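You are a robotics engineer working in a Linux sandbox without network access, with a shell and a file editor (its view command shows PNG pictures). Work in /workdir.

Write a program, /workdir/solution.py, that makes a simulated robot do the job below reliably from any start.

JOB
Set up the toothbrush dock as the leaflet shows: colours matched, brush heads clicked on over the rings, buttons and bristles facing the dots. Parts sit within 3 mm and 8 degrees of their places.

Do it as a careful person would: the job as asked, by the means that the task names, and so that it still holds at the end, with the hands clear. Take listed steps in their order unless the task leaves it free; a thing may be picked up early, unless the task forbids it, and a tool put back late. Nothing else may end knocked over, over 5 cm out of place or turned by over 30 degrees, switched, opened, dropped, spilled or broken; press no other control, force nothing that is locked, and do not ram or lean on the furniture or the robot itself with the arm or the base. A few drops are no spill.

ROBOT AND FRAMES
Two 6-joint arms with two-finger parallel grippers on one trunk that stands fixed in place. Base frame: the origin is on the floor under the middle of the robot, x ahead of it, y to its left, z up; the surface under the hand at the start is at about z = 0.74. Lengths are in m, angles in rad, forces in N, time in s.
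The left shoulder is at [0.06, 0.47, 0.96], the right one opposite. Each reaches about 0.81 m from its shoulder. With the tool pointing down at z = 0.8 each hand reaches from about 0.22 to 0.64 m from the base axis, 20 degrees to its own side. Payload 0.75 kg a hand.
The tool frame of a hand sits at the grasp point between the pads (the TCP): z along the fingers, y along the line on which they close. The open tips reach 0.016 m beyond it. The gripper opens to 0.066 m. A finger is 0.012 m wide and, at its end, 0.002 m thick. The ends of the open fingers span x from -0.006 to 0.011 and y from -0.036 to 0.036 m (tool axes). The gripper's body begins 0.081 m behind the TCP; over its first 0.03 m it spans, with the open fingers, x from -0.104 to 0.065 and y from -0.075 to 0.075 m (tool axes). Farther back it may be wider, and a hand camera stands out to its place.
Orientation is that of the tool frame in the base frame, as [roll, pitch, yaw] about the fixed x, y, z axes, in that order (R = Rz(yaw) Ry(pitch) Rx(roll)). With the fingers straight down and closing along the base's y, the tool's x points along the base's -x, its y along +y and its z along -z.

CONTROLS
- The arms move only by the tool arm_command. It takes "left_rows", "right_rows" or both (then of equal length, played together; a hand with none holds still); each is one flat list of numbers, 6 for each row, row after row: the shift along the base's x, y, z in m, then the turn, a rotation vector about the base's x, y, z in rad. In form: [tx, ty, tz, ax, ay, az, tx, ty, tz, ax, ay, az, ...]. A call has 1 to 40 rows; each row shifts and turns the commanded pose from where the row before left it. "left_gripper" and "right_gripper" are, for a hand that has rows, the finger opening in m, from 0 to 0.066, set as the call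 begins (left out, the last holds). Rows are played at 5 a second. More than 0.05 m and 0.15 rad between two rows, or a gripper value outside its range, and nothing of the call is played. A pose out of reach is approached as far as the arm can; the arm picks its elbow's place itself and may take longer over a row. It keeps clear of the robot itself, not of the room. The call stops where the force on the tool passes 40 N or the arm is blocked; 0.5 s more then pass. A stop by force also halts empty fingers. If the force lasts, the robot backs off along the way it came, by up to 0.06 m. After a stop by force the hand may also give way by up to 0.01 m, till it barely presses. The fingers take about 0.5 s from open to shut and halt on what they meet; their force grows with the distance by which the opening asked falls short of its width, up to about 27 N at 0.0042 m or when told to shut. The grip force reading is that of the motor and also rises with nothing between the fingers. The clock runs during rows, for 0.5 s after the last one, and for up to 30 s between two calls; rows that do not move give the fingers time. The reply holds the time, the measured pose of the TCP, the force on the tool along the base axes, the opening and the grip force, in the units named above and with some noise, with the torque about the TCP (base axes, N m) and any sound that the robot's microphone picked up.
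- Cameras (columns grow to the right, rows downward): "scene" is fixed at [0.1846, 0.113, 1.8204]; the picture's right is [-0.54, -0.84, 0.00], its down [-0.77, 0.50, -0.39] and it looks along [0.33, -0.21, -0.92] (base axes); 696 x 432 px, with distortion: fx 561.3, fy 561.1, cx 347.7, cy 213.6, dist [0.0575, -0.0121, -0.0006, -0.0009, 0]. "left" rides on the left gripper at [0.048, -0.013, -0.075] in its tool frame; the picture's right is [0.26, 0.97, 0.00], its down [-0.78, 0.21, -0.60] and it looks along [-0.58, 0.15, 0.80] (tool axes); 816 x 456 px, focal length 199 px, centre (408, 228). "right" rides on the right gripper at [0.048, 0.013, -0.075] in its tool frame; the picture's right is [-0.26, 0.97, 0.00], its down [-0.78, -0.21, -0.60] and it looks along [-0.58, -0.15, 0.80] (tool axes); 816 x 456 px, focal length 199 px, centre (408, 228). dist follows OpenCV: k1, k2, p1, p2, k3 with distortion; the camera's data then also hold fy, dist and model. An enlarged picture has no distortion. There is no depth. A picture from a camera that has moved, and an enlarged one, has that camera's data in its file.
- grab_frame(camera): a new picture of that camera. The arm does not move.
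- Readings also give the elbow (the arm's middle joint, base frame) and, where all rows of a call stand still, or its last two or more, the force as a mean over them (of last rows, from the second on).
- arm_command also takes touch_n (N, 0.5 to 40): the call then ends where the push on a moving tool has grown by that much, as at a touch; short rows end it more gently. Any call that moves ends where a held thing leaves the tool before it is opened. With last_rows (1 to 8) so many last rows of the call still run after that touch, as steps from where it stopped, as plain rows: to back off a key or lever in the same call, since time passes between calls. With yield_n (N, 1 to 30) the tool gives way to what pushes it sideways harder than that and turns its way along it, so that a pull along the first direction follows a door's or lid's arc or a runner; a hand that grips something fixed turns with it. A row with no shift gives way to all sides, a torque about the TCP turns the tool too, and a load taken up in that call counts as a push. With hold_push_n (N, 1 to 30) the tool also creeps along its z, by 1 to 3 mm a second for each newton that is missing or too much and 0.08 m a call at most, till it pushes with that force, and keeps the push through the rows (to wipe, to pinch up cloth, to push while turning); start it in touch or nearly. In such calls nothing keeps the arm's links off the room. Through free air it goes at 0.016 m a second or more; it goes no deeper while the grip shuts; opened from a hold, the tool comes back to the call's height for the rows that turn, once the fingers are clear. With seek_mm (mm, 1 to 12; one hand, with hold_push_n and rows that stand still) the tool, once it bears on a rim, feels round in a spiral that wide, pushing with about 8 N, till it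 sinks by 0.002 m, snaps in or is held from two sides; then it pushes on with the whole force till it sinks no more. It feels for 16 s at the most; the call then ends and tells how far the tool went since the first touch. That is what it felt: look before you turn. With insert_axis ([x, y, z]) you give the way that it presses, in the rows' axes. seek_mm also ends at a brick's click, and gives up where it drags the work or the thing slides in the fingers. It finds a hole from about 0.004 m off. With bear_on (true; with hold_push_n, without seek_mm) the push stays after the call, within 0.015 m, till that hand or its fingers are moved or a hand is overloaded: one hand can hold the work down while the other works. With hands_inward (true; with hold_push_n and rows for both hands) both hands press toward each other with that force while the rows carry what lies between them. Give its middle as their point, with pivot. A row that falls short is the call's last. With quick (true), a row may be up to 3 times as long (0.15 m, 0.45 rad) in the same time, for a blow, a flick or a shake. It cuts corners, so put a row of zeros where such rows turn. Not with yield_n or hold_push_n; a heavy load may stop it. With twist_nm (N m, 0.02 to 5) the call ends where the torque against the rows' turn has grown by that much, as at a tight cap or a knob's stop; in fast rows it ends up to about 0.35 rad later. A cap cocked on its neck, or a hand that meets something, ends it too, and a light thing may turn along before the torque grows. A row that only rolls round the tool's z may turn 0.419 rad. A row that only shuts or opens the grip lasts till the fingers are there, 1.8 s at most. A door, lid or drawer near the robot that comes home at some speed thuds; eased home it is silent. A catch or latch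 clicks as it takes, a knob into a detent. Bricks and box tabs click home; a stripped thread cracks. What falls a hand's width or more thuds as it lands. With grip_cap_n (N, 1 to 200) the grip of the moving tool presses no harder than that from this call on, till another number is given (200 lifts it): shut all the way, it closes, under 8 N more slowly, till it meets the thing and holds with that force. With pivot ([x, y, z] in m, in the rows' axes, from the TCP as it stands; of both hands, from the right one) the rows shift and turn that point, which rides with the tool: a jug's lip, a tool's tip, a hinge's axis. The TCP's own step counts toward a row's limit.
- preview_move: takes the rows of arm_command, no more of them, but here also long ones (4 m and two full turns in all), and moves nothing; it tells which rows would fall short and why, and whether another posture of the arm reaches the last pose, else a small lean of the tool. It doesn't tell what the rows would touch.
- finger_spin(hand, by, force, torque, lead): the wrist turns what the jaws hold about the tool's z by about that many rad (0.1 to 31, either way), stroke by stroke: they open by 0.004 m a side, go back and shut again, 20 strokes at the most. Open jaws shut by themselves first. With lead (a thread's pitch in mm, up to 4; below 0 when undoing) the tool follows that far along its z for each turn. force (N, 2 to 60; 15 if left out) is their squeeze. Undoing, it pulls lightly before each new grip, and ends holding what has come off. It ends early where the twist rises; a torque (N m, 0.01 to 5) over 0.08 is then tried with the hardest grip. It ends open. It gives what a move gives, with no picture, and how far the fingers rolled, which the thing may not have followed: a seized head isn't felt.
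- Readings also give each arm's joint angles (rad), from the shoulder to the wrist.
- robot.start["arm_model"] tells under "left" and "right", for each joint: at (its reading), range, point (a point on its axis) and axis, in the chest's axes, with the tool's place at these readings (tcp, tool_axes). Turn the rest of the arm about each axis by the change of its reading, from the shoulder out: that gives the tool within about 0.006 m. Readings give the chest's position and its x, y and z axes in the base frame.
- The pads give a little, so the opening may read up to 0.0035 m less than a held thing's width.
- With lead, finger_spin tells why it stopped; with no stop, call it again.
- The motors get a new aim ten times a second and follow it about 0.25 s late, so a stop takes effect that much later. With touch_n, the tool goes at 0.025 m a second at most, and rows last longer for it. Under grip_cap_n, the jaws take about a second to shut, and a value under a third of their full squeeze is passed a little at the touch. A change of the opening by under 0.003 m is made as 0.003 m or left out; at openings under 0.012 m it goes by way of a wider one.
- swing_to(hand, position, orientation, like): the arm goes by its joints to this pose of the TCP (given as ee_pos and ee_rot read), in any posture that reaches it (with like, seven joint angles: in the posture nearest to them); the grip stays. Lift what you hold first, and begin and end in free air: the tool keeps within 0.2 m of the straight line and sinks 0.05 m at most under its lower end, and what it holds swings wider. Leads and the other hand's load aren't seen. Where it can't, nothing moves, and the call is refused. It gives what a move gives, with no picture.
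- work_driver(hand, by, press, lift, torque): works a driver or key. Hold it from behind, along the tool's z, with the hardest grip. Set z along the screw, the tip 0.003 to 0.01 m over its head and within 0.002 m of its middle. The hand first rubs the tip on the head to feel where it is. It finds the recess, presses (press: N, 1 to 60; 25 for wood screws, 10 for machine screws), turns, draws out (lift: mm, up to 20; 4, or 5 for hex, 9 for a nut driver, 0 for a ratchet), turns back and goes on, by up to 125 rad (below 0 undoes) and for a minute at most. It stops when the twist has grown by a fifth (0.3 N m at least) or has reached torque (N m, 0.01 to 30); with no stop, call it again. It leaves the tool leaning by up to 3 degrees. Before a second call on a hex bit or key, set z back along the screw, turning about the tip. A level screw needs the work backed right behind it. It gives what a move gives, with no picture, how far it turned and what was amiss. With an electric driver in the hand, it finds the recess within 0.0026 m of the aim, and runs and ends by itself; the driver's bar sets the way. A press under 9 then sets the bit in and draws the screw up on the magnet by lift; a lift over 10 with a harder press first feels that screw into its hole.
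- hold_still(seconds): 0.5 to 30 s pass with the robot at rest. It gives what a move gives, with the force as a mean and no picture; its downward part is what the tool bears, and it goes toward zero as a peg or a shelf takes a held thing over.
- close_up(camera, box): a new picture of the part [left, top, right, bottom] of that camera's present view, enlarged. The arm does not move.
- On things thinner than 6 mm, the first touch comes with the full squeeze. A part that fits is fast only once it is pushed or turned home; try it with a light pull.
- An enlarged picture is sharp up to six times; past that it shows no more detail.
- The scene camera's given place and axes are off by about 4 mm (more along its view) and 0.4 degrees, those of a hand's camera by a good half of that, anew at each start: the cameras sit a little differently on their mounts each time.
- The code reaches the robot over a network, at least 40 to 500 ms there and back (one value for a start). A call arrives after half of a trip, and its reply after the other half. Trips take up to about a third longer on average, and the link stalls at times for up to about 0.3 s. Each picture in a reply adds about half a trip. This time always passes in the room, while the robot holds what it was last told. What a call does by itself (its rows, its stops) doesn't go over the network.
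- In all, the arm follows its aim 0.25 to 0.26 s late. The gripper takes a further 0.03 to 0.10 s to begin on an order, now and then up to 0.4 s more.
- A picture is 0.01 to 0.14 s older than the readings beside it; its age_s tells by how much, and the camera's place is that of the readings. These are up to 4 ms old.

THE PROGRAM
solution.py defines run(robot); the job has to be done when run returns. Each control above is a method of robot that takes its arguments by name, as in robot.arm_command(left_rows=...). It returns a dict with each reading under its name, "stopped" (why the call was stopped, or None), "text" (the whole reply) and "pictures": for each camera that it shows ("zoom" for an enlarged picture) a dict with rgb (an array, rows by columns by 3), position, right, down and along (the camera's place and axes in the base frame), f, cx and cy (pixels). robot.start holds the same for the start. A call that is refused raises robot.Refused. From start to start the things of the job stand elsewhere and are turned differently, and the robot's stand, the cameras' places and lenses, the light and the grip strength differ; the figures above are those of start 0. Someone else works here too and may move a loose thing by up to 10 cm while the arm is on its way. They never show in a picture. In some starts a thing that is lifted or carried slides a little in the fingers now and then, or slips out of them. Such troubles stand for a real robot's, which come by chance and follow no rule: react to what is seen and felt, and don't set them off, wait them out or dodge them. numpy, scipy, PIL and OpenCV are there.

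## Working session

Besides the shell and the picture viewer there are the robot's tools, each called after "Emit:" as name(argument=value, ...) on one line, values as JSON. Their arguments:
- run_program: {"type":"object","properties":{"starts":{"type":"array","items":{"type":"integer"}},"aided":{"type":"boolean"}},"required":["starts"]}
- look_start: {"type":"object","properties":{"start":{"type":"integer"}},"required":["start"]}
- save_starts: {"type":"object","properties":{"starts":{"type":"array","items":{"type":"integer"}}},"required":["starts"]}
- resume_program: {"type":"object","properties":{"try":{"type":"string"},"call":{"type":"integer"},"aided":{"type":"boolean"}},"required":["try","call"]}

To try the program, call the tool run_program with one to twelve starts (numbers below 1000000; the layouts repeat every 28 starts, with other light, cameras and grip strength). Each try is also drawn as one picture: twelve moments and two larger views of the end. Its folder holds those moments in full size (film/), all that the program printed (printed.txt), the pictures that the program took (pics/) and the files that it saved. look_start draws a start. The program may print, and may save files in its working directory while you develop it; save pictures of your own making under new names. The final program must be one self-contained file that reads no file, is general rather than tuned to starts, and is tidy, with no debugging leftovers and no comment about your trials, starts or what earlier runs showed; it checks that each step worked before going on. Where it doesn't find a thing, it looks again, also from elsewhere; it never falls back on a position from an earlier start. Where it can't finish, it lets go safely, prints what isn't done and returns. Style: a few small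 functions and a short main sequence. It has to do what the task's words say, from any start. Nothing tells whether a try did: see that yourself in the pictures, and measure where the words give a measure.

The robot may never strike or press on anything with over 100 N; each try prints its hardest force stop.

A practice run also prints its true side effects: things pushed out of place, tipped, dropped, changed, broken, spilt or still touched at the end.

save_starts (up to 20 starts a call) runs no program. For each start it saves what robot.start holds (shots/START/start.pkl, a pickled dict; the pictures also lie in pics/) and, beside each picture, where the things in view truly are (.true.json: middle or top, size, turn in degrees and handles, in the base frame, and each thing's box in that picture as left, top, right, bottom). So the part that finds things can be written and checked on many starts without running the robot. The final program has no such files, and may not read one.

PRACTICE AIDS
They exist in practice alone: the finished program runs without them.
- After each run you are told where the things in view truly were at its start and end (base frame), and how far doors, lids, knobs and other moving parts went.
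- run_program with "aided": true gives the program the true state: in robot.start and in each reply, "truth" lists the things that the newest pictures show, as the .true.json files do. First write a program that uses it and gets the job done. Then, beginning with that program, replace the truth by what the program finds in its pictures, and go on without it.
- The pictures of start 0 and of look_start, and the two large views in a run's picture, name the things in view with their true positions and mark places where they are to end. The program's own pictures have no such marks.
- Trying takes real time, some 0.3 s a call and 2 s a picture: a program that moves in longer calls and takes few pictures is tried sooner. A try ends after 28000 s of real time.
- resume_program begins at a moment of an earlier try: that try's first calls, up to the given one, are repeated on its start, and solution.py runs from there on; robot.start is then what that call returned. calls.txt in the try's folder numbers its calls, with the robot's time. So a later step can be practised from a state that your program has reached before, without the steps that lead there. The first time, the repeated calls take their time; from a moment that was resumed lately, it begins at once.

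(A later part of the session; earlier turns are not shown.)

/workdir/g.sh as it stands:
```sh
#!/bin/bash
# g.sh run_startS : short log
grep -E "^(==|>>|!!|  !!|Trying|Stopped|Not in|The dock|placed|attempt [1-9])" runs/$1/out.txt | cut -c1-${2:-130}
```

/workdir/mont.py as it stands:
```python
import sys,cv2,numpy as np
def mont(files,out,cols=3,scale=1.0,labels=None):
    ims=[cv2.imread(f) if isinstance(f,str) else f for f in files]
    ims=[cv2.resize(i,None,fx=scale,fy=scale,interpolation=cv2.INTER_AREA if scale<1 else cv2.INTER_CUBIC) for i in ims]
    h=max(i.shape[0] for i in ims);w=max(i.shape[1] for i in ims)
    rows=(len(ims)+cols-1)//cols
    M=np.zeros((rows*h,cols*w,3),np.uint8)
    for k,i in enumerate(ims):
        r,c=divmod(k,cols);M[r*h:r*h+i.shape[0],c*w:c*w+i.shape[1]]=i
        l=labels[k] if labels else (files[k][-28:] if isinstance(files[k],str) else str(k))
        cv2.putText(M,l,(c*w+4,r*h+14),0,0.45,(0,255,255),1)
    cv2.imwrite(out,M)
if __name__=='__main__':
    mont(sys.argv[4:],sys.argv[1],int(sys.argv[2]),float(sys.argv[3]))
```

```bash
cd /workdir && ./g.sh 034_start41 150 | head -30; grep -n "pink handle" runs/034_start41/out.txt | cut -c1-220
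```

```text
== checkpoint 47 calibrate 66
== checkpoint 139 survey 328
== checkpoint 139 bring_near 329
>> teal handle left 0.5 teal handle [ 0.   0.  82.9] lean 30
placed teal handle teal handle 0.83 [ 1.  -0.5 -0.4 -0.5 -4.6 10. ]
== checkpoint 181 teal handle 420
>> pink handle left 3.3 pink handle [ 1.8  0.  96.7] lean 15
Trying again: the fingers did not get round the pink handle
>> pink handle left 7.2 pink handle [ 1.8  0.  96.7] lean 15
placed pink handle pink handle 0.74 [-0.5  0.5 -0.1 -0.5  3.4  6.8]
== checkpoint 228 pink handle 525
>> blue handle left 5.3 blue handle [ 1.8  0.  96.7] lean 15
attempt 1 blue handle [ 0.4  0.7 15.9 -0.8 -9.8  2.3]
attempt 2 blue handle [  0.6   0.5   4.9 -30.3 -28.8   6.6]
placed blue handle blue handle 0.82 [ 0.1  0.2 -0.3 -1.4 -0.1 22.4]
== checkpoint 283 blue handle 636
>> yellow handle left 7.8 yellow handle [  0.    0.  112.9] lean 30
attempt 1 yellow handle [ 1.7 -1.9 19.8  2.7 -6.5  2.7]
attempt 2 yellow handle [ 0.2 -0.7  0.1 21.2  6.6 16.5]
placed yellow handle yellow handle 0.76 [-0.3  0.4  0.1 -4.1 -2.9 15.6]
== checkpoint 340 yellow handle 736
>> teal ring right 2.2 teal ring [ 1.5 -2.6 18.4] lean 30
placed teal ring teal ring 0.57 [-0.6 -0.6  0.6 -0.9  5.5 -0.3]
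== checkpoint 379 teal ring 798
>> pink ring right 2.3 pink ring [ 0.   3.  18.4] lean 30
placed pink ring pink ring 0.71 [-0.3 -0.6  0.4 -1.8  5.2 -0.3]
== checkpoint 421 pink ring 862
>> blue ring right 6.1 blue ring [ 0.3  0.  18. ] lean 15
placed blue ring blue ring 0.74 [-0.5 -0.2  0.2  0.1  3.6  0.3]
== checkpoint 459 blue ring 926
32:  t017 c52 pink handle maybe 116/129/374 col 0.45 z4.1 at [548.6 226.2 742. ] yaw -88 tilt 0 lead 0 TRUE [ 0.9 -3.3  4. ] dyaw 6.4 tilt 0
33:  t018 c55 pink handle OK 237/256/280 col 0.56 z2.7 at [542.9 223.8 748.4] yaw 99 tilt 1 lead 20 TRUE [ 5.5 -0.1 -2.4] dyaw 179.4 tilt 0
109:>> pink handle left 3.3 pink handle [ 1.8  0.  96.7] lean 15
110:  t067 c183 pink handle 0.86 [  2.9  -4.3   2.3 -12.3  -4.5 -21.5] z2.4 TRUE [ 3.6  2.6 -1.3] dyaw -179.4 tilt 0
111:  t068 c185 pink handle 0.91 [ 0.   0.3 -0.6 -1.4  0.6  0.2] z2.1 TRUE [ 3.5  2.2 -0.7] dyaw -179.4 tilt 0
112:  t069 c187 pink handle 0.88 [-0.4  0.4 -0.2 -0.5 -0.6 -3.9] z1.8 TRUE [ 3.9  1.8 -0.5] dyaw -179.2 tilt 0
118:Trying again: the fingers did not get round the pink handle
119:>> pink handle left 7.2 pink handle [ 1.8  0.  96.7] lean 15
120:  t070 c194 pink handle 0.83 [ 0.4 -0.8  0.7  1.8  1.2  3.9] z2.4 TRUE [ 3.5  2.7 -1.2] dyaw -179.4 tilt 0
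121:  t071 c196 pink handle 0.87 [-0.   0.4  0.  -0.7 -0.4  4.4] z2.2 TRUE [ 3.5  2.2 -1.2] dyaw -179.6 tilt 0
122:  t072 c198 pink handle 0.86 [-0.   0.3 -0.5 -2.7 -1.7 -1. ] z1.7 TRUE [ 3.7  1.8 -0.7] dyaw -179.6 tilt 0
126:  t073 c202 pink handle 0.87 [  0.8   0.5  -0.2  10.1  -9.7 -18.9] z1.5 TRUE [ 3.6  1.2 -0.8] dyaw -178.5 tilt 1
127:  > 0.1 pink handle
128:  t074 c204 pink handle 0.82 [ 0.2 -0.4 -0.3 -0.2  1.5  5.7] z1.5 TRUE [ 2.7  2.1 -0. ] dyaw -178.8 tilt 0
131:  t076 c208 pink handle 0.76 [ 0.1 -0.1  0.  -0.7 -1.1  2.3] z1.5 TRUE [3.7 1.6 0.2] dyaw -179.5 tilt 0
145:  t078 c222 pink handle 0.79 [ 0.8  0.6  0.2  3.1 -7.4  6.7] z1.5 TRUE [2.8 0.7 0.3] dyaw -180.0 tilt 0
147:attempt 0 pink handle [ 0.5  0.4 -0.1  6.  -5.5 14. ]
149:  t081 c228 pink handle 0.74 [-0.5  0.5 -0.1 -0.5  3.4  6.8] z2.5 TRUE [3.  1.4 0.3] dyaw -179.5 tilt 0
150:placed pink handle pink handle 0.74 [-0.5  0.5 -0.1 -0.5  3.4  6.8]
151:== checkpoint 228 pink handle 525
300:  t143 c397 pink handle 0.65 [-0.1  0.2 -1.5 -7.1 -2.5  4.4] z2.5 TRUE [3.  1.  0.9] dyaw -179.4 tilt 0
303:  t145 c401 pink handle 0.64 [-0.4 -0.6 -0.6 -4.4  3.1  4.1] z2.3 TRUE [3.3 1.3 1.4] dyaw -179.4 tilt 0
318:  t147 c416 pink handle 0.60 [ 1.8  0.6 -0.  -4.8  5.4  0.3] z1.9 TRUE [2.  1.4 1.4] dyaw -179.2 tilt 1
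320:  t148 c420 pink handle 0.62 [-1.4 -0.8 -0.6  3.8 -4.   0.9] z2.4 TRUE [2.8 1.5 2. ] dyaw 179.8 tilt 0
448:  t200 c556 pink handle 0.61 [0.  1.7 0.5 8.9 0.9 0.5] z2.7 TRUE [2.7 0.4 1.5] dyaw 179.8 tilt 0
451:  t202 c560 pink handle 0.60 [ 0.2  0.   0.2  2.9 -1.8  0.4] z2.3 TRUE [2.6 0.6 1.3] dyaw 179.8 tilt 0
463:  t204 c572 pink handle 0.43 [ 1.   0.   1.3 -8.2  1.9  0.6] z2.1 TRUE [ 2.4  0.9 -0. ] dyaw 179.8 tilt 1
476:  t205 c587 pink handle 0.55 [-1.4 -1.2 -0.2 -1.4 -1.4 -1.6] z2.5 TRUE [2.9 1.1 0.2] dyaw 179.9 tilt 0
516:  t218 c630 pink handle 0.68 [-1.   4.1  0.4 10.8 15.2 -0.7] z6.0 TRUE [ 3.8 -2.3  2.8] dyaw -179.1 tilt 1
520:  t219 c634 pink handle 0.82 [-1.5 -0.7  1.9  0.6 -0.3 -1.3] z6.0 TRUE [ 4.3 -1.6 -2.1] dyaw 179.9 tilt 0
```

```bash
cd /workdir && python3 mont.py v/a.png 2 0.8 runs/034_start41/t017.jpg runs/034_start41/t018.jpg runs/034_start41/t067.jpg runs/034_start41/t069.jpg runs/034_start41/t073.jpg runs/034_start41/t081.jpg; sed -n 108,127p runs/034_start41/out.txt | cut -c1-170; echo; awk '/>> yellow ring/{f=1} f' runs/034_start39/out.txt | head -75 | cut -c1-170
```

```text
== checkpoint 181 teal handle 420
>> pink handle left 3.3 pink handle [ 1.8  0.  96.7] lean 15
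  t067 c183 pink handle 0.86 [  2.9  -4.3   2.3 -12.3  -4.5 -21.5] z2.4 TRUE [ 3.6  2.6 -1.3] dyaw -179.4 tilt 0
  t068 c185 pink handle 0.91 [ 0.   0.3 -0.6 -1.4  0.6  0.2] z2.1 TRUE [ 3.5  2.2 -0.7] dyaw -179.4 tilt 0
  t069 c187 pink handle 0.88 [-0.4  0.4 -0.2 -0.5 -0.6 -3.9] z1.8 TRUE [ 3.9  1.8 -0.5] dyaw -179.2 tilt 0
pick miss [-1.7 -0.1 -7.6]
pick miss [-0.2 -0.8  1.6]
pick miss [-0.4 -0.6  1.5]
pick miss [-1.3  0.4 -0.4]
pick miss [3.3 0.5 3.2]
Trying again: the fingers did not get round the pink handle
>> pink handle left 7.2 pink handle [ 1.8  0.  96.7] lean 15
  t070 c194 pink handle 0.83 [ 0.4 -0.8  0.7  1.8  1.2  3.9] z2.4 TRUE [ 3.5  2.7 -1.2] dyaw -179.4 tilt 0
  t071 c196 pink handle 0.87 [-0.   0.4  0.  -0.7 -0.4  4.4] z2.2 TRUE [ 3.5  2.2 -1.2] dyaw -179.6 tilt 0
  t072 c198 pink handle 0.86 [-0.   0.3 -0.5 -2.7 -1.7 -1. ] z1.7 TRUE [ 3.7  1.8 -0.7] dyaw -179.6 tilt 0
pick miss [ 0.3 -1.1 -1.2]
pick miss [0.7 0.8 0.3]
width 21.1 22.0
  t073 c202 pink handle 0.87 [  0.8   0.5  -0.2  10.1  -9.7 -18.9] z1.5 TRUE [ 3.6  1.2 -0.8] dyaw -178.5 tilt 1
  > 0.1 pink handle

>> yellow ring right 5.3 yellow ring [ 0.   0.3 18. ] lean 15
  t105 c319 yellow ring 0.90 [ 1.9  1.4  1.2 -7.7 -3.7 -0.1] z6.0 TRUE [ 4.   2.  -0.9] dyaw 108.0 tilt 0
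  t106 c321 yellow ring 0.93 [ 0.3 -0.   0.1 -6.1 -1.5 -0.2] z6.0 TRUE [ 3.8  2.  -1. ] dyaw 108.0 tilt 0
  t107 c322 tray 0.56 [ 3.4  2.5 -0.9  1.8 -1.4  2.5] z1.0 TRUE [1.4 0.  3.1] dyaw -179.7 tilt 0
rim 4.4
rim now 2.8
  t108 c324 yellow ring 0.99 [ 0.4 -0.1 -0.1 -2.  -0.8 -0.2] z6.0 TRUE [ 3.4  2.  -0.9] dyaw 108.1 tilt 0
  t109 c326 yellow ring 0.95 [ 0.2  0.4 -0.4  3.  -1.5  0.2] z6.0 TRUE [ 3.2  1.7 -0.5] dyaw 108.0 tilt 0
pick miss [-0.1  2.5 -3.2]
pick miss [-0.5  1.3 -3.1]
pick miss [-0.6  1.3 -3. ]
pick miss [-0.7  1.2 -3. ]
pick miss [-0.9  1.4 -2.8]
Trying again: the fingers did not get round the yellow ring
>> yellow ring right 5.8 yellow ring [-0.  -0.3 18. ] lean 15
  t110 c333 yellow ring 0.99 [-2.1 -0.5  1.3  8.3  1.4 -0. ] z6.0 TRUE [ 6.3  2.2 -1.8] dyaw 108.0 tilt 0
  t111 c335 yellow ring 0.97 [ 0.3  0.3 -0.5  4.9  1.8 -0.1] z6.0 TRUE [ 6.   1.9 -1.3] dyaw 108.1 tilt 0
  t112 c336 tray 0.83 [-2.6 -1.1 -1.2  2.8 -2.9 -3. ] z1.0 TRUE [5.1 2.2 3. ] dyaw -179.6 tilt 0
rim 2.3
rim now 3.7
  t113 c338 yellow ring 1.00 [ 0.8 -0.2 -0.3 -0.2  0.7 -1. ] z6.0 TRUE [ 5.2  2.1 -1. ] dyaw 108.1 tilt 0
  t114 c340 yellow ring 0.99 [-0.1  0.1 -0.2 -1.2 -0.9 -0.5] z6.0 TRUE [ 5.2  2.  -0.8] dyaw 108.1 tilt 0
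pick miss [-1.4  0.1 -3.2]
pick miss [-0.4  0.3 -3.3]
pick miss [-0.5  0.2 -3.3]
pick miss [-0.5  0.3 -3.1]
pick miss [-0.5  0.3 -3.1]
Trying again: the fingers did not get round the yellow ring
>> yellow ring right 6.8 yellow ring [-0. -5. 18.] lean 40
  t115 c347 yellow ring 0.89 [ 1.6  2.7 -0.3 -0.2 -0.8  0.4] z6.0 TRUE [ 3.6 -0.7 -0.5] dyaw 109.1 tilt 0
  t116 c349 yellow ring 0.85 [ 0.5  0.1  0.3  5.6 -1.5  0.1] z6.0 TRUE [ 3.2 -0.8 -0.8] dyaw 109.1 tilt 0
  t117 c350 tray 0.66 [ 3.3  0.9 -0.9  1.  -2.1  7.9] z1.0 TRUE [1.8 1.2 3.2] dyaw 180.0 tilt 0
rim 3.9
rim now 3.4
  t118 c352 yellow ring 0.71 [ 0.2  0.1  0.2  7.2 -0.9  0. ] z6.0 TRUE [ 3.  -0.8 -1. ] dyaw 109.1 tilt 0
  t119 c354 yellow ring 0.73 [ 0.2 -0.4 -0.   9.9 -2.9  0.1] z6.0 TRUE [ 2.8 -0.4 -1. ] dyaw 109.1 tilt 0
pick miss [-0.   3.1 -3.2]
pick miss [-0.3  2.  -3.5]
pick miss [-0.3  2.  -3.5]
pick miss [-0.3  1.9 -3.5]
pick miss [-0.4  1.8 -3.5]
Trying again: the fingers did not get round the yellow ring
>> yellow ring right 7.6 yellow ring [-0.  -7.4 16.1] lean 20
  t120 c361 yellow ring 0.81 [-2.7  0.1  0.8 -1.6 -0.7 -0.2] z6.0 TRUE [ 6.5  0.5 -1.8] dyaw 109.1 tilt 0
  t121 c363 yellow ring 1.00 [ 0.6  0.1  0.   1.1 11.3  0.5] z6.0 TRUE [ 5.9  0.4 -1.8] dyaw 109.1 tilt 0
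  t122 c364 tray 0.58 [ 1.  -0.8 -0.2 -1.  -0.4 -4.7] z1.0 TRUE [1.8 2.1 1.6] dyaw -179.7 tilt 0
rim 1.8
rim now 2.9
  t123 c366 yellow ring 0.92 [ 0.1  0.2 -0.1 -8.2  2.6  0.1] z6.0 TRUE [ 5.8  0.2 -1.7] dyaw 109.1 tilt 0
  t124 c368 yellow ring 0.94 [  0.4  -0.   -0.7 -12.5   1.5   0.1] z6.0 TRUE [ 5.4  0.2 -1. ] dyaw 109.1 tilt 0
pick miss [-0.8  1.2 -3. ]
pick miss [ 0.1  0.7 -2.3]
pick miss [-0.1  0.7 -2.2]
pick miss [-0.3  0.6 -2.2]
pick miss [-0.6  0.7 -2.3]
width 16.5 17.5
  t125 c376 yellow ring 0.94 [-1.3  0.6 -0.4 -5.6  5.9  0.1] z6.0 TRUE [ 5.9 -0.7 -2.1] dyaw 109.1 tilt 1
  > 2.3 yellow ring
  t126 c379 yellow ring 0.88 [-0.4  0.3 -0.4 39.2 47.5  0.2] z6.0 TRUE [ 0.7 -0.3 -1.3] dyaw 108.8 tilt 0
  t127 c380 yellow handle 0.84 [-0.2  2.3  1.5 -2.1  4.7 -1.1] z6.0 TRUE [ 0.1 -0.4 -0.9] dyaw -0.1 tilt 0
  h 30.0 [-0.  -1.3 27.9 -3.8 -3.2 -6.5] [0.7, 0.7, 1.9]
  t128 c383 yellow ring 0.85 [ 0.   0.   0.1  7.4  1.  -0. ] z6.0 TRUE [ 0.7 -0.8 -1. ] dyaw 109.2 tilt 4
  t129 c384 yellow handle 0.75 [ 0.  -0.1  0.2  0.2  0.1 -1.1] z6.0 TRUE [ 0.  -0.3 -1.1] dyaw -0.1 tilt 0
  t130 c385 yellow handle 0.69 [-0.  -0.2  0.   0.4 -0.  -0.4] z1.0 TRUE [ 0.1 -0.1 -0.9] dyaw -0.2 tilt 0
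  h 26.0 [ 0.1  0.4 25.5  4.  -2.4  1.1] [-2.7, -4.3, -0.2]
  h 22.8 [-0.5 -0.  22.1  4.5  0.  -1.8] [0.8, 1.0, 1.0]
  h 19.6 [-0.4 -0.5 20.7  2.  -3.4 -0.9] [0.1, 0.8, 1.9]
  h 16.4 [-0.1 -0.3 17.2  2.9 -3.4  0.7] [1.1, 1.7, 1.6]
  h 13.2 [ 0.3  0.2 12.9  2.7 -3.6 -0.1] [0.6, 1.5, 2.4]
  h 10.0 [ 0.7  0.   9.5 -0.  -2.6 -3.3] [0.9, 1.5, 1.8]
  h 6.8 [ 0.8 -0.2  7.8  2.6 -6.9 -4.9] [1.3, 1.8, 4.9]
  h 3.6 [ 1.7  0.7  7.8  6.  -9.9 -4.5] [1.8, 1.7, 6.2]
  h 0.4 [  3.2   3.4   7.8  19.1 -19.5  -3.1] [2.5, 5.0, 13.5]
  t131 c395 yellow ring 0.86 [ 0.1 -0.   0.5 -1.1  3.9  0. ] z6.0 TRUE [-0.3 -0.9 -1.2] dyaw 109.0 tilt 3
  t132 c396 yellow handle 0.83 [ 1.3  2.1 -0.  -9.1 14.5 -2.3] z5.7 TRUE [-0.3 -1.2 -0.8] dyaw -0.0 tilt 2
```

View /workdir/v/a.png

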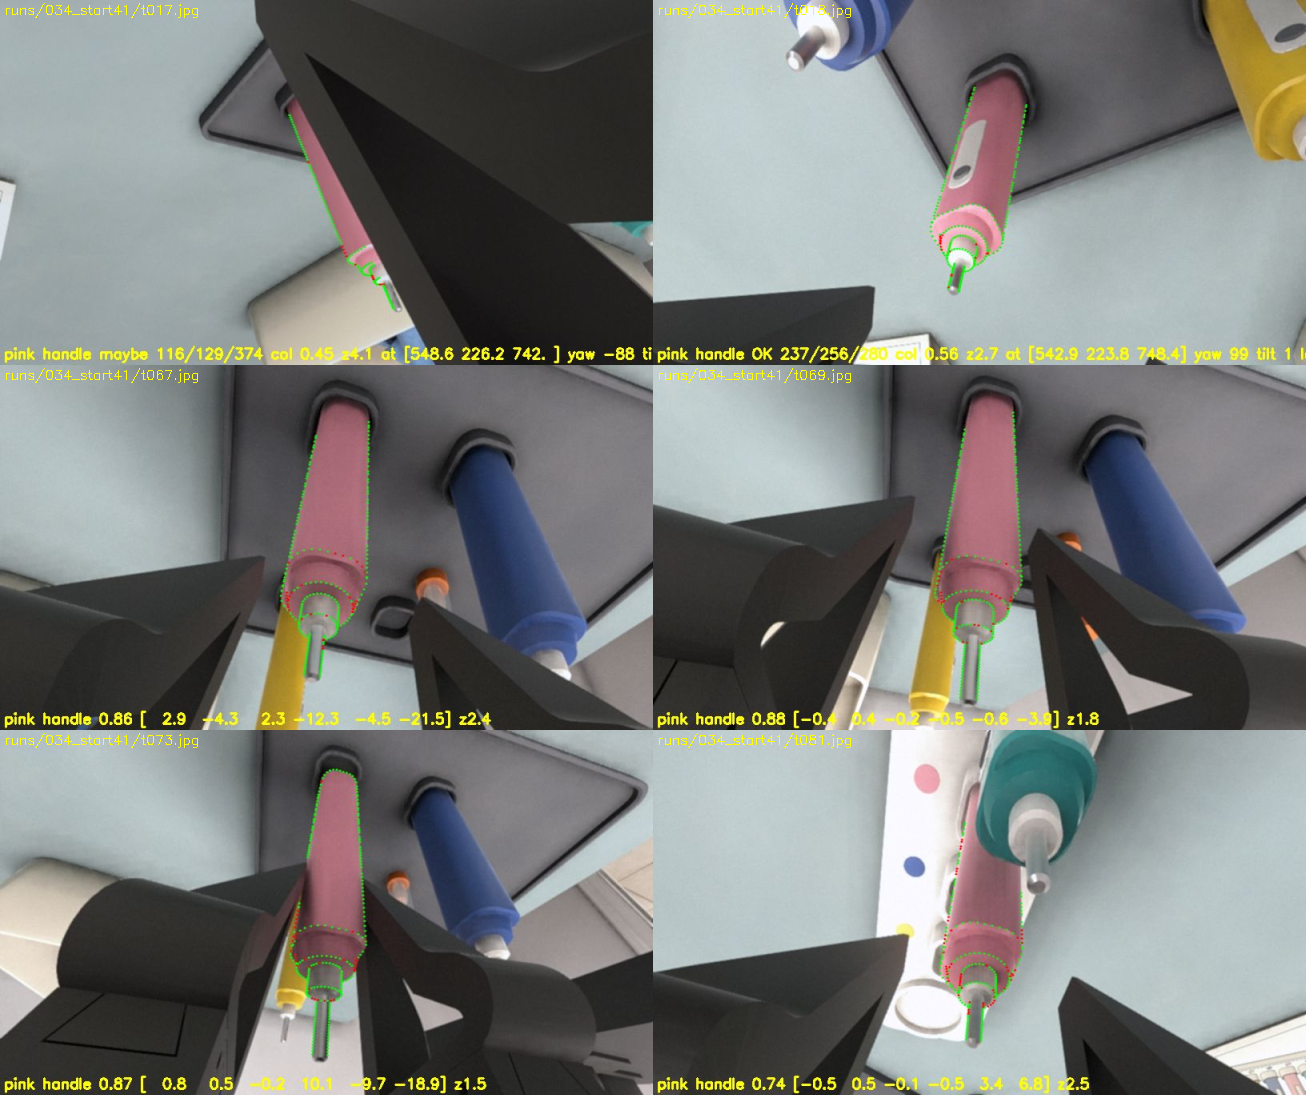

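```bash
cd /workdir && cat src/e_arm.py src/h_move.py
```

```text
# ---------------------------------------------------------------- arms

UPPER_ARM, FOREARM, HAND = np.array([0.06, 0.0, 0.3]), 0.3, 0.1998
TOOL_AXES = np.array([[0, 0, 1], [0, 1, 0], [-1, 0, 0]], float)
JOINT_LOW = np.array([-3.05, -1.81, 0.04, -3.05, 0.0, -3.05])
JOINT_HIGH = np.array([3.05, 1.22, 3.1, 3.05, 2.19, 3.05])
STIFFNESS = np.array([200, 290, 350, 70, 200, 70])
JOINT_STEP = np.array([0.06, 0.06, 0.07, 0.11, 0.11, 0.13])
OPEN = 0.066


def about(axis, angle):
    """Rotation matrices about the x, y or z axis (0, 1, 2)."""
    R = np.zeros(np.shape(angle) + (3, 3))
    i, j = (axis + 1) % 3, (axis + 2) % 3
    R[..., axis, axis] = 1
    R[..., i, i] = R[..., j, j] = np.cos(angle)
    R[..., j, i], R[..., i, j] = np.sin(angle), -np.sin(angle)
    return R


def forward(shoulder, q):
    """Tool poses for joint angles (... x 6)."""
    q = np.moveaxis(np.asarray(q, float), -1, 0)
    upper = about(2, q[0]) @ about(1, q[1])
    fore = upper @ about(1, q[2] - np.pi / 2)
    T = np.zeros(q.shape[1:] + (4, 4))
    T[..., :3, :3] = fore @ about(0, q[3]) @ about(1, q[4]) @ about(0, q[5]) @ TOOL_AXES
    T[..., :3, 3] = shoulder + upper @ UPPER_ARM + FOREARM * fore[..., 0] + HAND * T[..., :3, 2]
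    T[..., 3, 3] = 1
    return T


def backward(shoulder, T):
    """Joint angles for tool poses; out of reach the elbow comes out straight."""
    w = T[..., :3, 3] - HAND * T[..., :3, 2] - shoulder
    a, d, crook = norm(UPPER_ARM), norm(w), np.arctan2(UPPER_ARM[0], UPPER_ARM[2])
    elbow = np.arccos(np.clip((d ** 2 - a ** 2 - FOREARM ** 2) / (2 * a * FOREARM), -1, 1))
    lean = np.arccos(w[..., 2] / d) - np.arctan2(FOREARM * np.sin(elbow), a + FOREARM * np.cos(elbow))
    q = [np.arctan2(w[..., 1], w[..., 0]), lean - crook, elbow + crook]
    M = np.swapaxes(about(2, q[0]) @ about(1, q[1] + q[2] - np.pi / 2), -1, -2) @ T[..., :3, :3] @ TOOL_AXES.T
    return np.stack(q + [np.arctan2(M[..., 1, 0], -M[..., 2, 0]), np.arccos(np.clip(M[..., 0, 0], -1, 1)),
                         np.arctan2(M[..., 0, 1], M[..., 0, 2])], -1)


def jacobian(shoulder, q, point=(0, 0, 0)):
    """How a point of the tool shifts, and the tool turns, with each joint."""
    T = forward(shoulder, q + np.r_[np.zeros((1, 6)), np.eye(6) * 1e-5]) @ pose(point)
    return np.array([gap(T[0], B) for B in T[1:]]).T / 1e-5


def friction(q):
    """For each joint: how far its aim must be set off against gravity, and its dead band to either side."""
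    elbow = UPPER_ARM[0] * np.cos(q[1]) + UPPER_ARM[2] * np.sin(q[1])
    fore = FOREARM * np.sin(q[1] + q[2])
    hand = 0.09 * (np.sin(q[1] + q[2]) * np.cos(q[4]) + np.cos(q[1] + q[2]) * np.sin(q[4]) * np.cos(q[3]))
    on_elbow = 9.8 * fore + 6.4 * hand
    on_shoulder = 17.2 * elbow + on_elbow
    sag = np.array([0, -3.7 * on_shoulder, -3.0 * on_elbow, 0, 0, 0])
    return sag * 1e-3, np.array([2.0, 7 + 2.1 * on_shoulder, 2.3 * on_elbow, 1.5, 1.5, 1.5]) * 1e-3


def camera_pose(picture):
    axes = np.array([picture["right"], picture["down"], picture["along"]], float).T
    return pose(picture["position"], Rotation.from_matrix(axes).as_matrix())


class Retry(Exception):
    """A step did not work out; look again and plan anew."""


class Lost(Retry):
    """A thing is not where it was."""

    def __init__(self, thing):
        super().__init__("the " + thing.name + " is not where it was")
        self.thing = thing


class Failure(Exception):
    """The job cannot be carried on."""


class Arm:
    """One arm, driven by its joints' true angles: the readings plus the offsets that the camera has shown."""

    def __init__(self, robot, side):
        self.robot, self.side = robot, side
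        start = robot.start
        self.shoulder = np.add(start["chest position"], np.array(start["arm_model"][side]["point"][1]) @ start["chest axes"])
        self.offset, self.slack = np.zeros(6), np.zeros(6)
        self.load, self.snapped = None, False
        self.take(start)
        self.aim = self.aim_for(self.read, self.slack)
        self.mount = self.given_mount = inv(self.T) @ camera_pose(start["pictures"][side])
        self.lens = start["pictures"][side]

    def take(self, reply):
        read = pose(reply[self.side + "_ee_pos"], Rotation.from_euler("xyz", reply[self.side + "_ee_rot"]).as_matrix())
        self.read, self.width = backward(self.shoulder, read), reply[self.side + "_grip_width"]
        self.reply, self.snapped = reply, self.snapped or "heard: snap" in reply.get("text", "")

    @property
    def q(self):
        return self.read + self.offset

    @property
    def T(self):
        """The tool's pose."""
        return forward(self.shoulder, self.q)

    def joints(self, T):
        return backward(self.shoulder, T)

    def aim_for(self, read, slack):
        return forward(self.shoulder, read + friction(read)[0] + slack)

    def send(self, aims, opening=None, **options):
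        """Plays the rows that lead from the present aim through these."""
        rows = []
        for aim in aims:
            step = gap(self.aim, aim)
            n = int(max(norm(step[:3]) / 0.049, norm(step[3:]) / 0.148)) + 1
            rows, self.aim = rows + [step / n] * n, aim
        if opening is not None:
            options[self.side + "_gripper"] = float(np.clip(opening, 0, OPEN))
        for i in range(0, len(rows), 40):
            self.take(self.robot.arm_command(**{self.side + "_rows": np.ravel(rows[i:i + 40]).tolist()}, **options))
            if self.reply["stopped"]:
                self.aim = forward(self.shoulder, self.read)
                raise Retry(self.reply["stopped"])

    def relax(self):
        """Takes back whatever push the arm is making."""
        self.slack = np.zeros(6)
        self.send([self.aim_for(self.read, 0)])

    def grip(self, opening, squeeze=200):
        self.send([self.aim], opening, grip_cap_n=squeeze)

    def follow(self, path, opening=None, extra=0, touching=False):
        """Moves through a list of joint angles, one a row, with the aims set ahead by the joints' friction.

        What is then still missing is put down to friction, unless the tool may be touching something."""
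        begin, read, slack, aims = self.read, self.read, self.slack, []
        for q in path:
            step = q - self.offset - read
            slack = np.where(np.abs(step) > 4e-4, np.sign(step) * friction(read + step)[1], slack)
            if not aims and len(path) > 1 and not touching:
                aims.append(self.aim_for(read, slack))
            read = read + step
            aims.append(self.aim_for(read, slack + extra))
        self.send(aims, opening)
        band = friction(self.read)[1]
        went = (np.abs(self.read - begin) > 4e-3) & (np.abs(slack) > 0.99 * friction(read)[1]) & (slack * (self.read - begin) > 0)
        self.slack = np.where(went, np.sign(slack) * band, np.clip(slack + read - self.read, -band, band))
        if not touching:
            self.aim = self.aim_for(self.read, self.slack)

    def line(self, start, goal, step):
        """Joint angles along a straight line of the tool."""
        way = gap(start, goal)
        n = int(max(norm(way[:3]) / step, norm(way[3:]) / (5 * step))) + 1
        return self.joints(np.array([moved(start, way * (k + 1) / n) for k in range(n)]))

    def glide(self, goal, step=0.012, **options):
        self.follow(self.line(self.T, goal, step), **options)

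    def yielding(self, point, force):
        """How far the soft joints give way to a force that the tool puts on this point."""
        return jacobian(self.shoulder, self.q, apply(inv(self.T), point))[:3].T @ force / STIFFNESS


# ---------------------------------------------------------------- moving

def hand_and_load(arm, opening=0):
    balls = hand_balls(max(arm.width, opening))
    if arm.load:
        load = arm.load.shape.balls()
        balls = np.r_[balls, np.c_[apply(arm.load.place, load[:, :3]), load[:, 3]]]
    return balls


def room(world, arm, tools, balls):
    """The least gap, up to 3 cm, that the hand has at these poses."""
    P, radii = spheres(arm, tools, balls)
    above = (P[..., 2] - radii).min(-1) - TABLE
    return np.min([clearance(P, radii, world.obstacles(skip=arm.load)), above, 0.03 - world.unseen(P, radii)], 0)


def travel(world, arm, goal, opening=None):
    """Takes the hand and its load to a pose: up and back as far as needed, across, and down again."""
    balls = hand_and_load(arm, opening or 0)

    def gaps(path):
        return room(world, arm, forward(arm.shoulder, path), balls)

    def ways_out(T):
        """Straight ways from T to places with more room, each with its cost and the room at its end."""
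        home = unit((arm.shoulder - T[:3, 3]) * [1, 1, 0])
        for up in (0, 0.03, 0.06, 0.1, 0.14, 0.19):
            for back in (0 * UP, -0.05 * T[:3, 2], 0.05 * home, 0.11 * home):
                shift = UP * up + back
                if not shift.any() or strain(arm, shifted(T, shift)) < NO_WAY:
                    path = np.r_[[arm.joints(T)], arm.line(T, shifted(T, shift), 0.016)]
                    free = gaps(path)
                    yield norm(shift) + 60 * max(min(free[0], 0.012) - MM - free.min(), 0), path, free[-1]

    outs, ins = list(ways_out(arm.T)), list(ways_out(goal))
    pairs = [(a[0] + b[0] + 20 * max(0.025 - min(a[2], b[2]), 0), a, b) for a in outs for b in ins]
    best, route = np.inf, None
    for bound, a, b in sorted(pairs, key=lambda pair: pair[0]):
        if bound >= best:
            break
        rows = int(np.abs((b[1][-1] - a[1][-1]) / JOINT_STEP).max()) + 2
        across = np.linspace(a[1][-1], b[1][-1], 2 * rows + 1)
        cost = a[0] + b[0] + 20 * max(0.025 - gaps(across).min(), 0)
        if cost < best:
            best, route = cost, np.r_[a[1][1:], across[2::2], b[1][-2::-1]]
    arm.follow(route, opening)


def park(world, arm):
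    """Takes a hand up and to its own side, out of the other's way."""
    goal = pose((0.32, arm.shoulder[1], 1.05), downward(0, 20 * DEG))
    if norm(gap(arm.T, goal)[:3]) > 0.05:
        travel(world, arm, goal)


def make_way(world, arm):
    park(world, world.arms[1 - world.arms.index(arm)])


def viewpoint(world, arm, point, distance, azimuth, lean):
    """The cost and tool pose of the best view of a point from about this distance and direction."""
    azimuths, leans, scales = np.meshgrid(TURNS, np.arange(-15, 61, 7.5) * DEG, (0.85, 1, 1.2, 1.45))
    tools = np.zeros(leans.shape + (4, 4))
    tools[..., :3, :3], tools[..., 3, 3] = downward(azimuths, leans), 1
    sight = arm.mount[:3, 3] + distance * scales[..., None] * unit(np.array([-0.12, 0, 1]))
    tools[..., :3, 3] = point - np.einsum("...ij,...j->...i", tools[..., :3, :3], sight)
    cost = strain(arm, tools) + (wrap(azimuths - azimuth) / 0.4) ** 2 + ((leans - lean) / 0.2) ** 2 + (np.log(scales) / 0.25) ** 2
    best = np.argsort(cost, axis=None)[:200]
    tools, cost = tools.reshape(-1, 4, 4)[best], cost.ravel()[best]
    cost += ((0.03 - room(world, arm, tools, hand_and_load(arm))) / 0.004) ** 2
    return cost.min(), tools[cost.argmin()]


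def bearing(arm, point):
    return np.arctan2(*(point - arm.shoulder)[1::-1])


def peer(world, arms, point, distance, turn=0.0, lean=0.0, azimuth=None):
    """Aims the camera of the best placed of some arms at a point. turn counts from the arm's own direction."""
    views = {arm: viewpoint(world, arm, point, distance, bearing(arm, point) + turn if azimuth is None else azimuth, lean)
             for arm in arms}
    arm = min(views, key=lambda arm: views[arm][0])
    make_way(world, arm)
    if views[arm][0] < NO_WAY:
        travel(world, arm, views[arm][1])
    return arm
```

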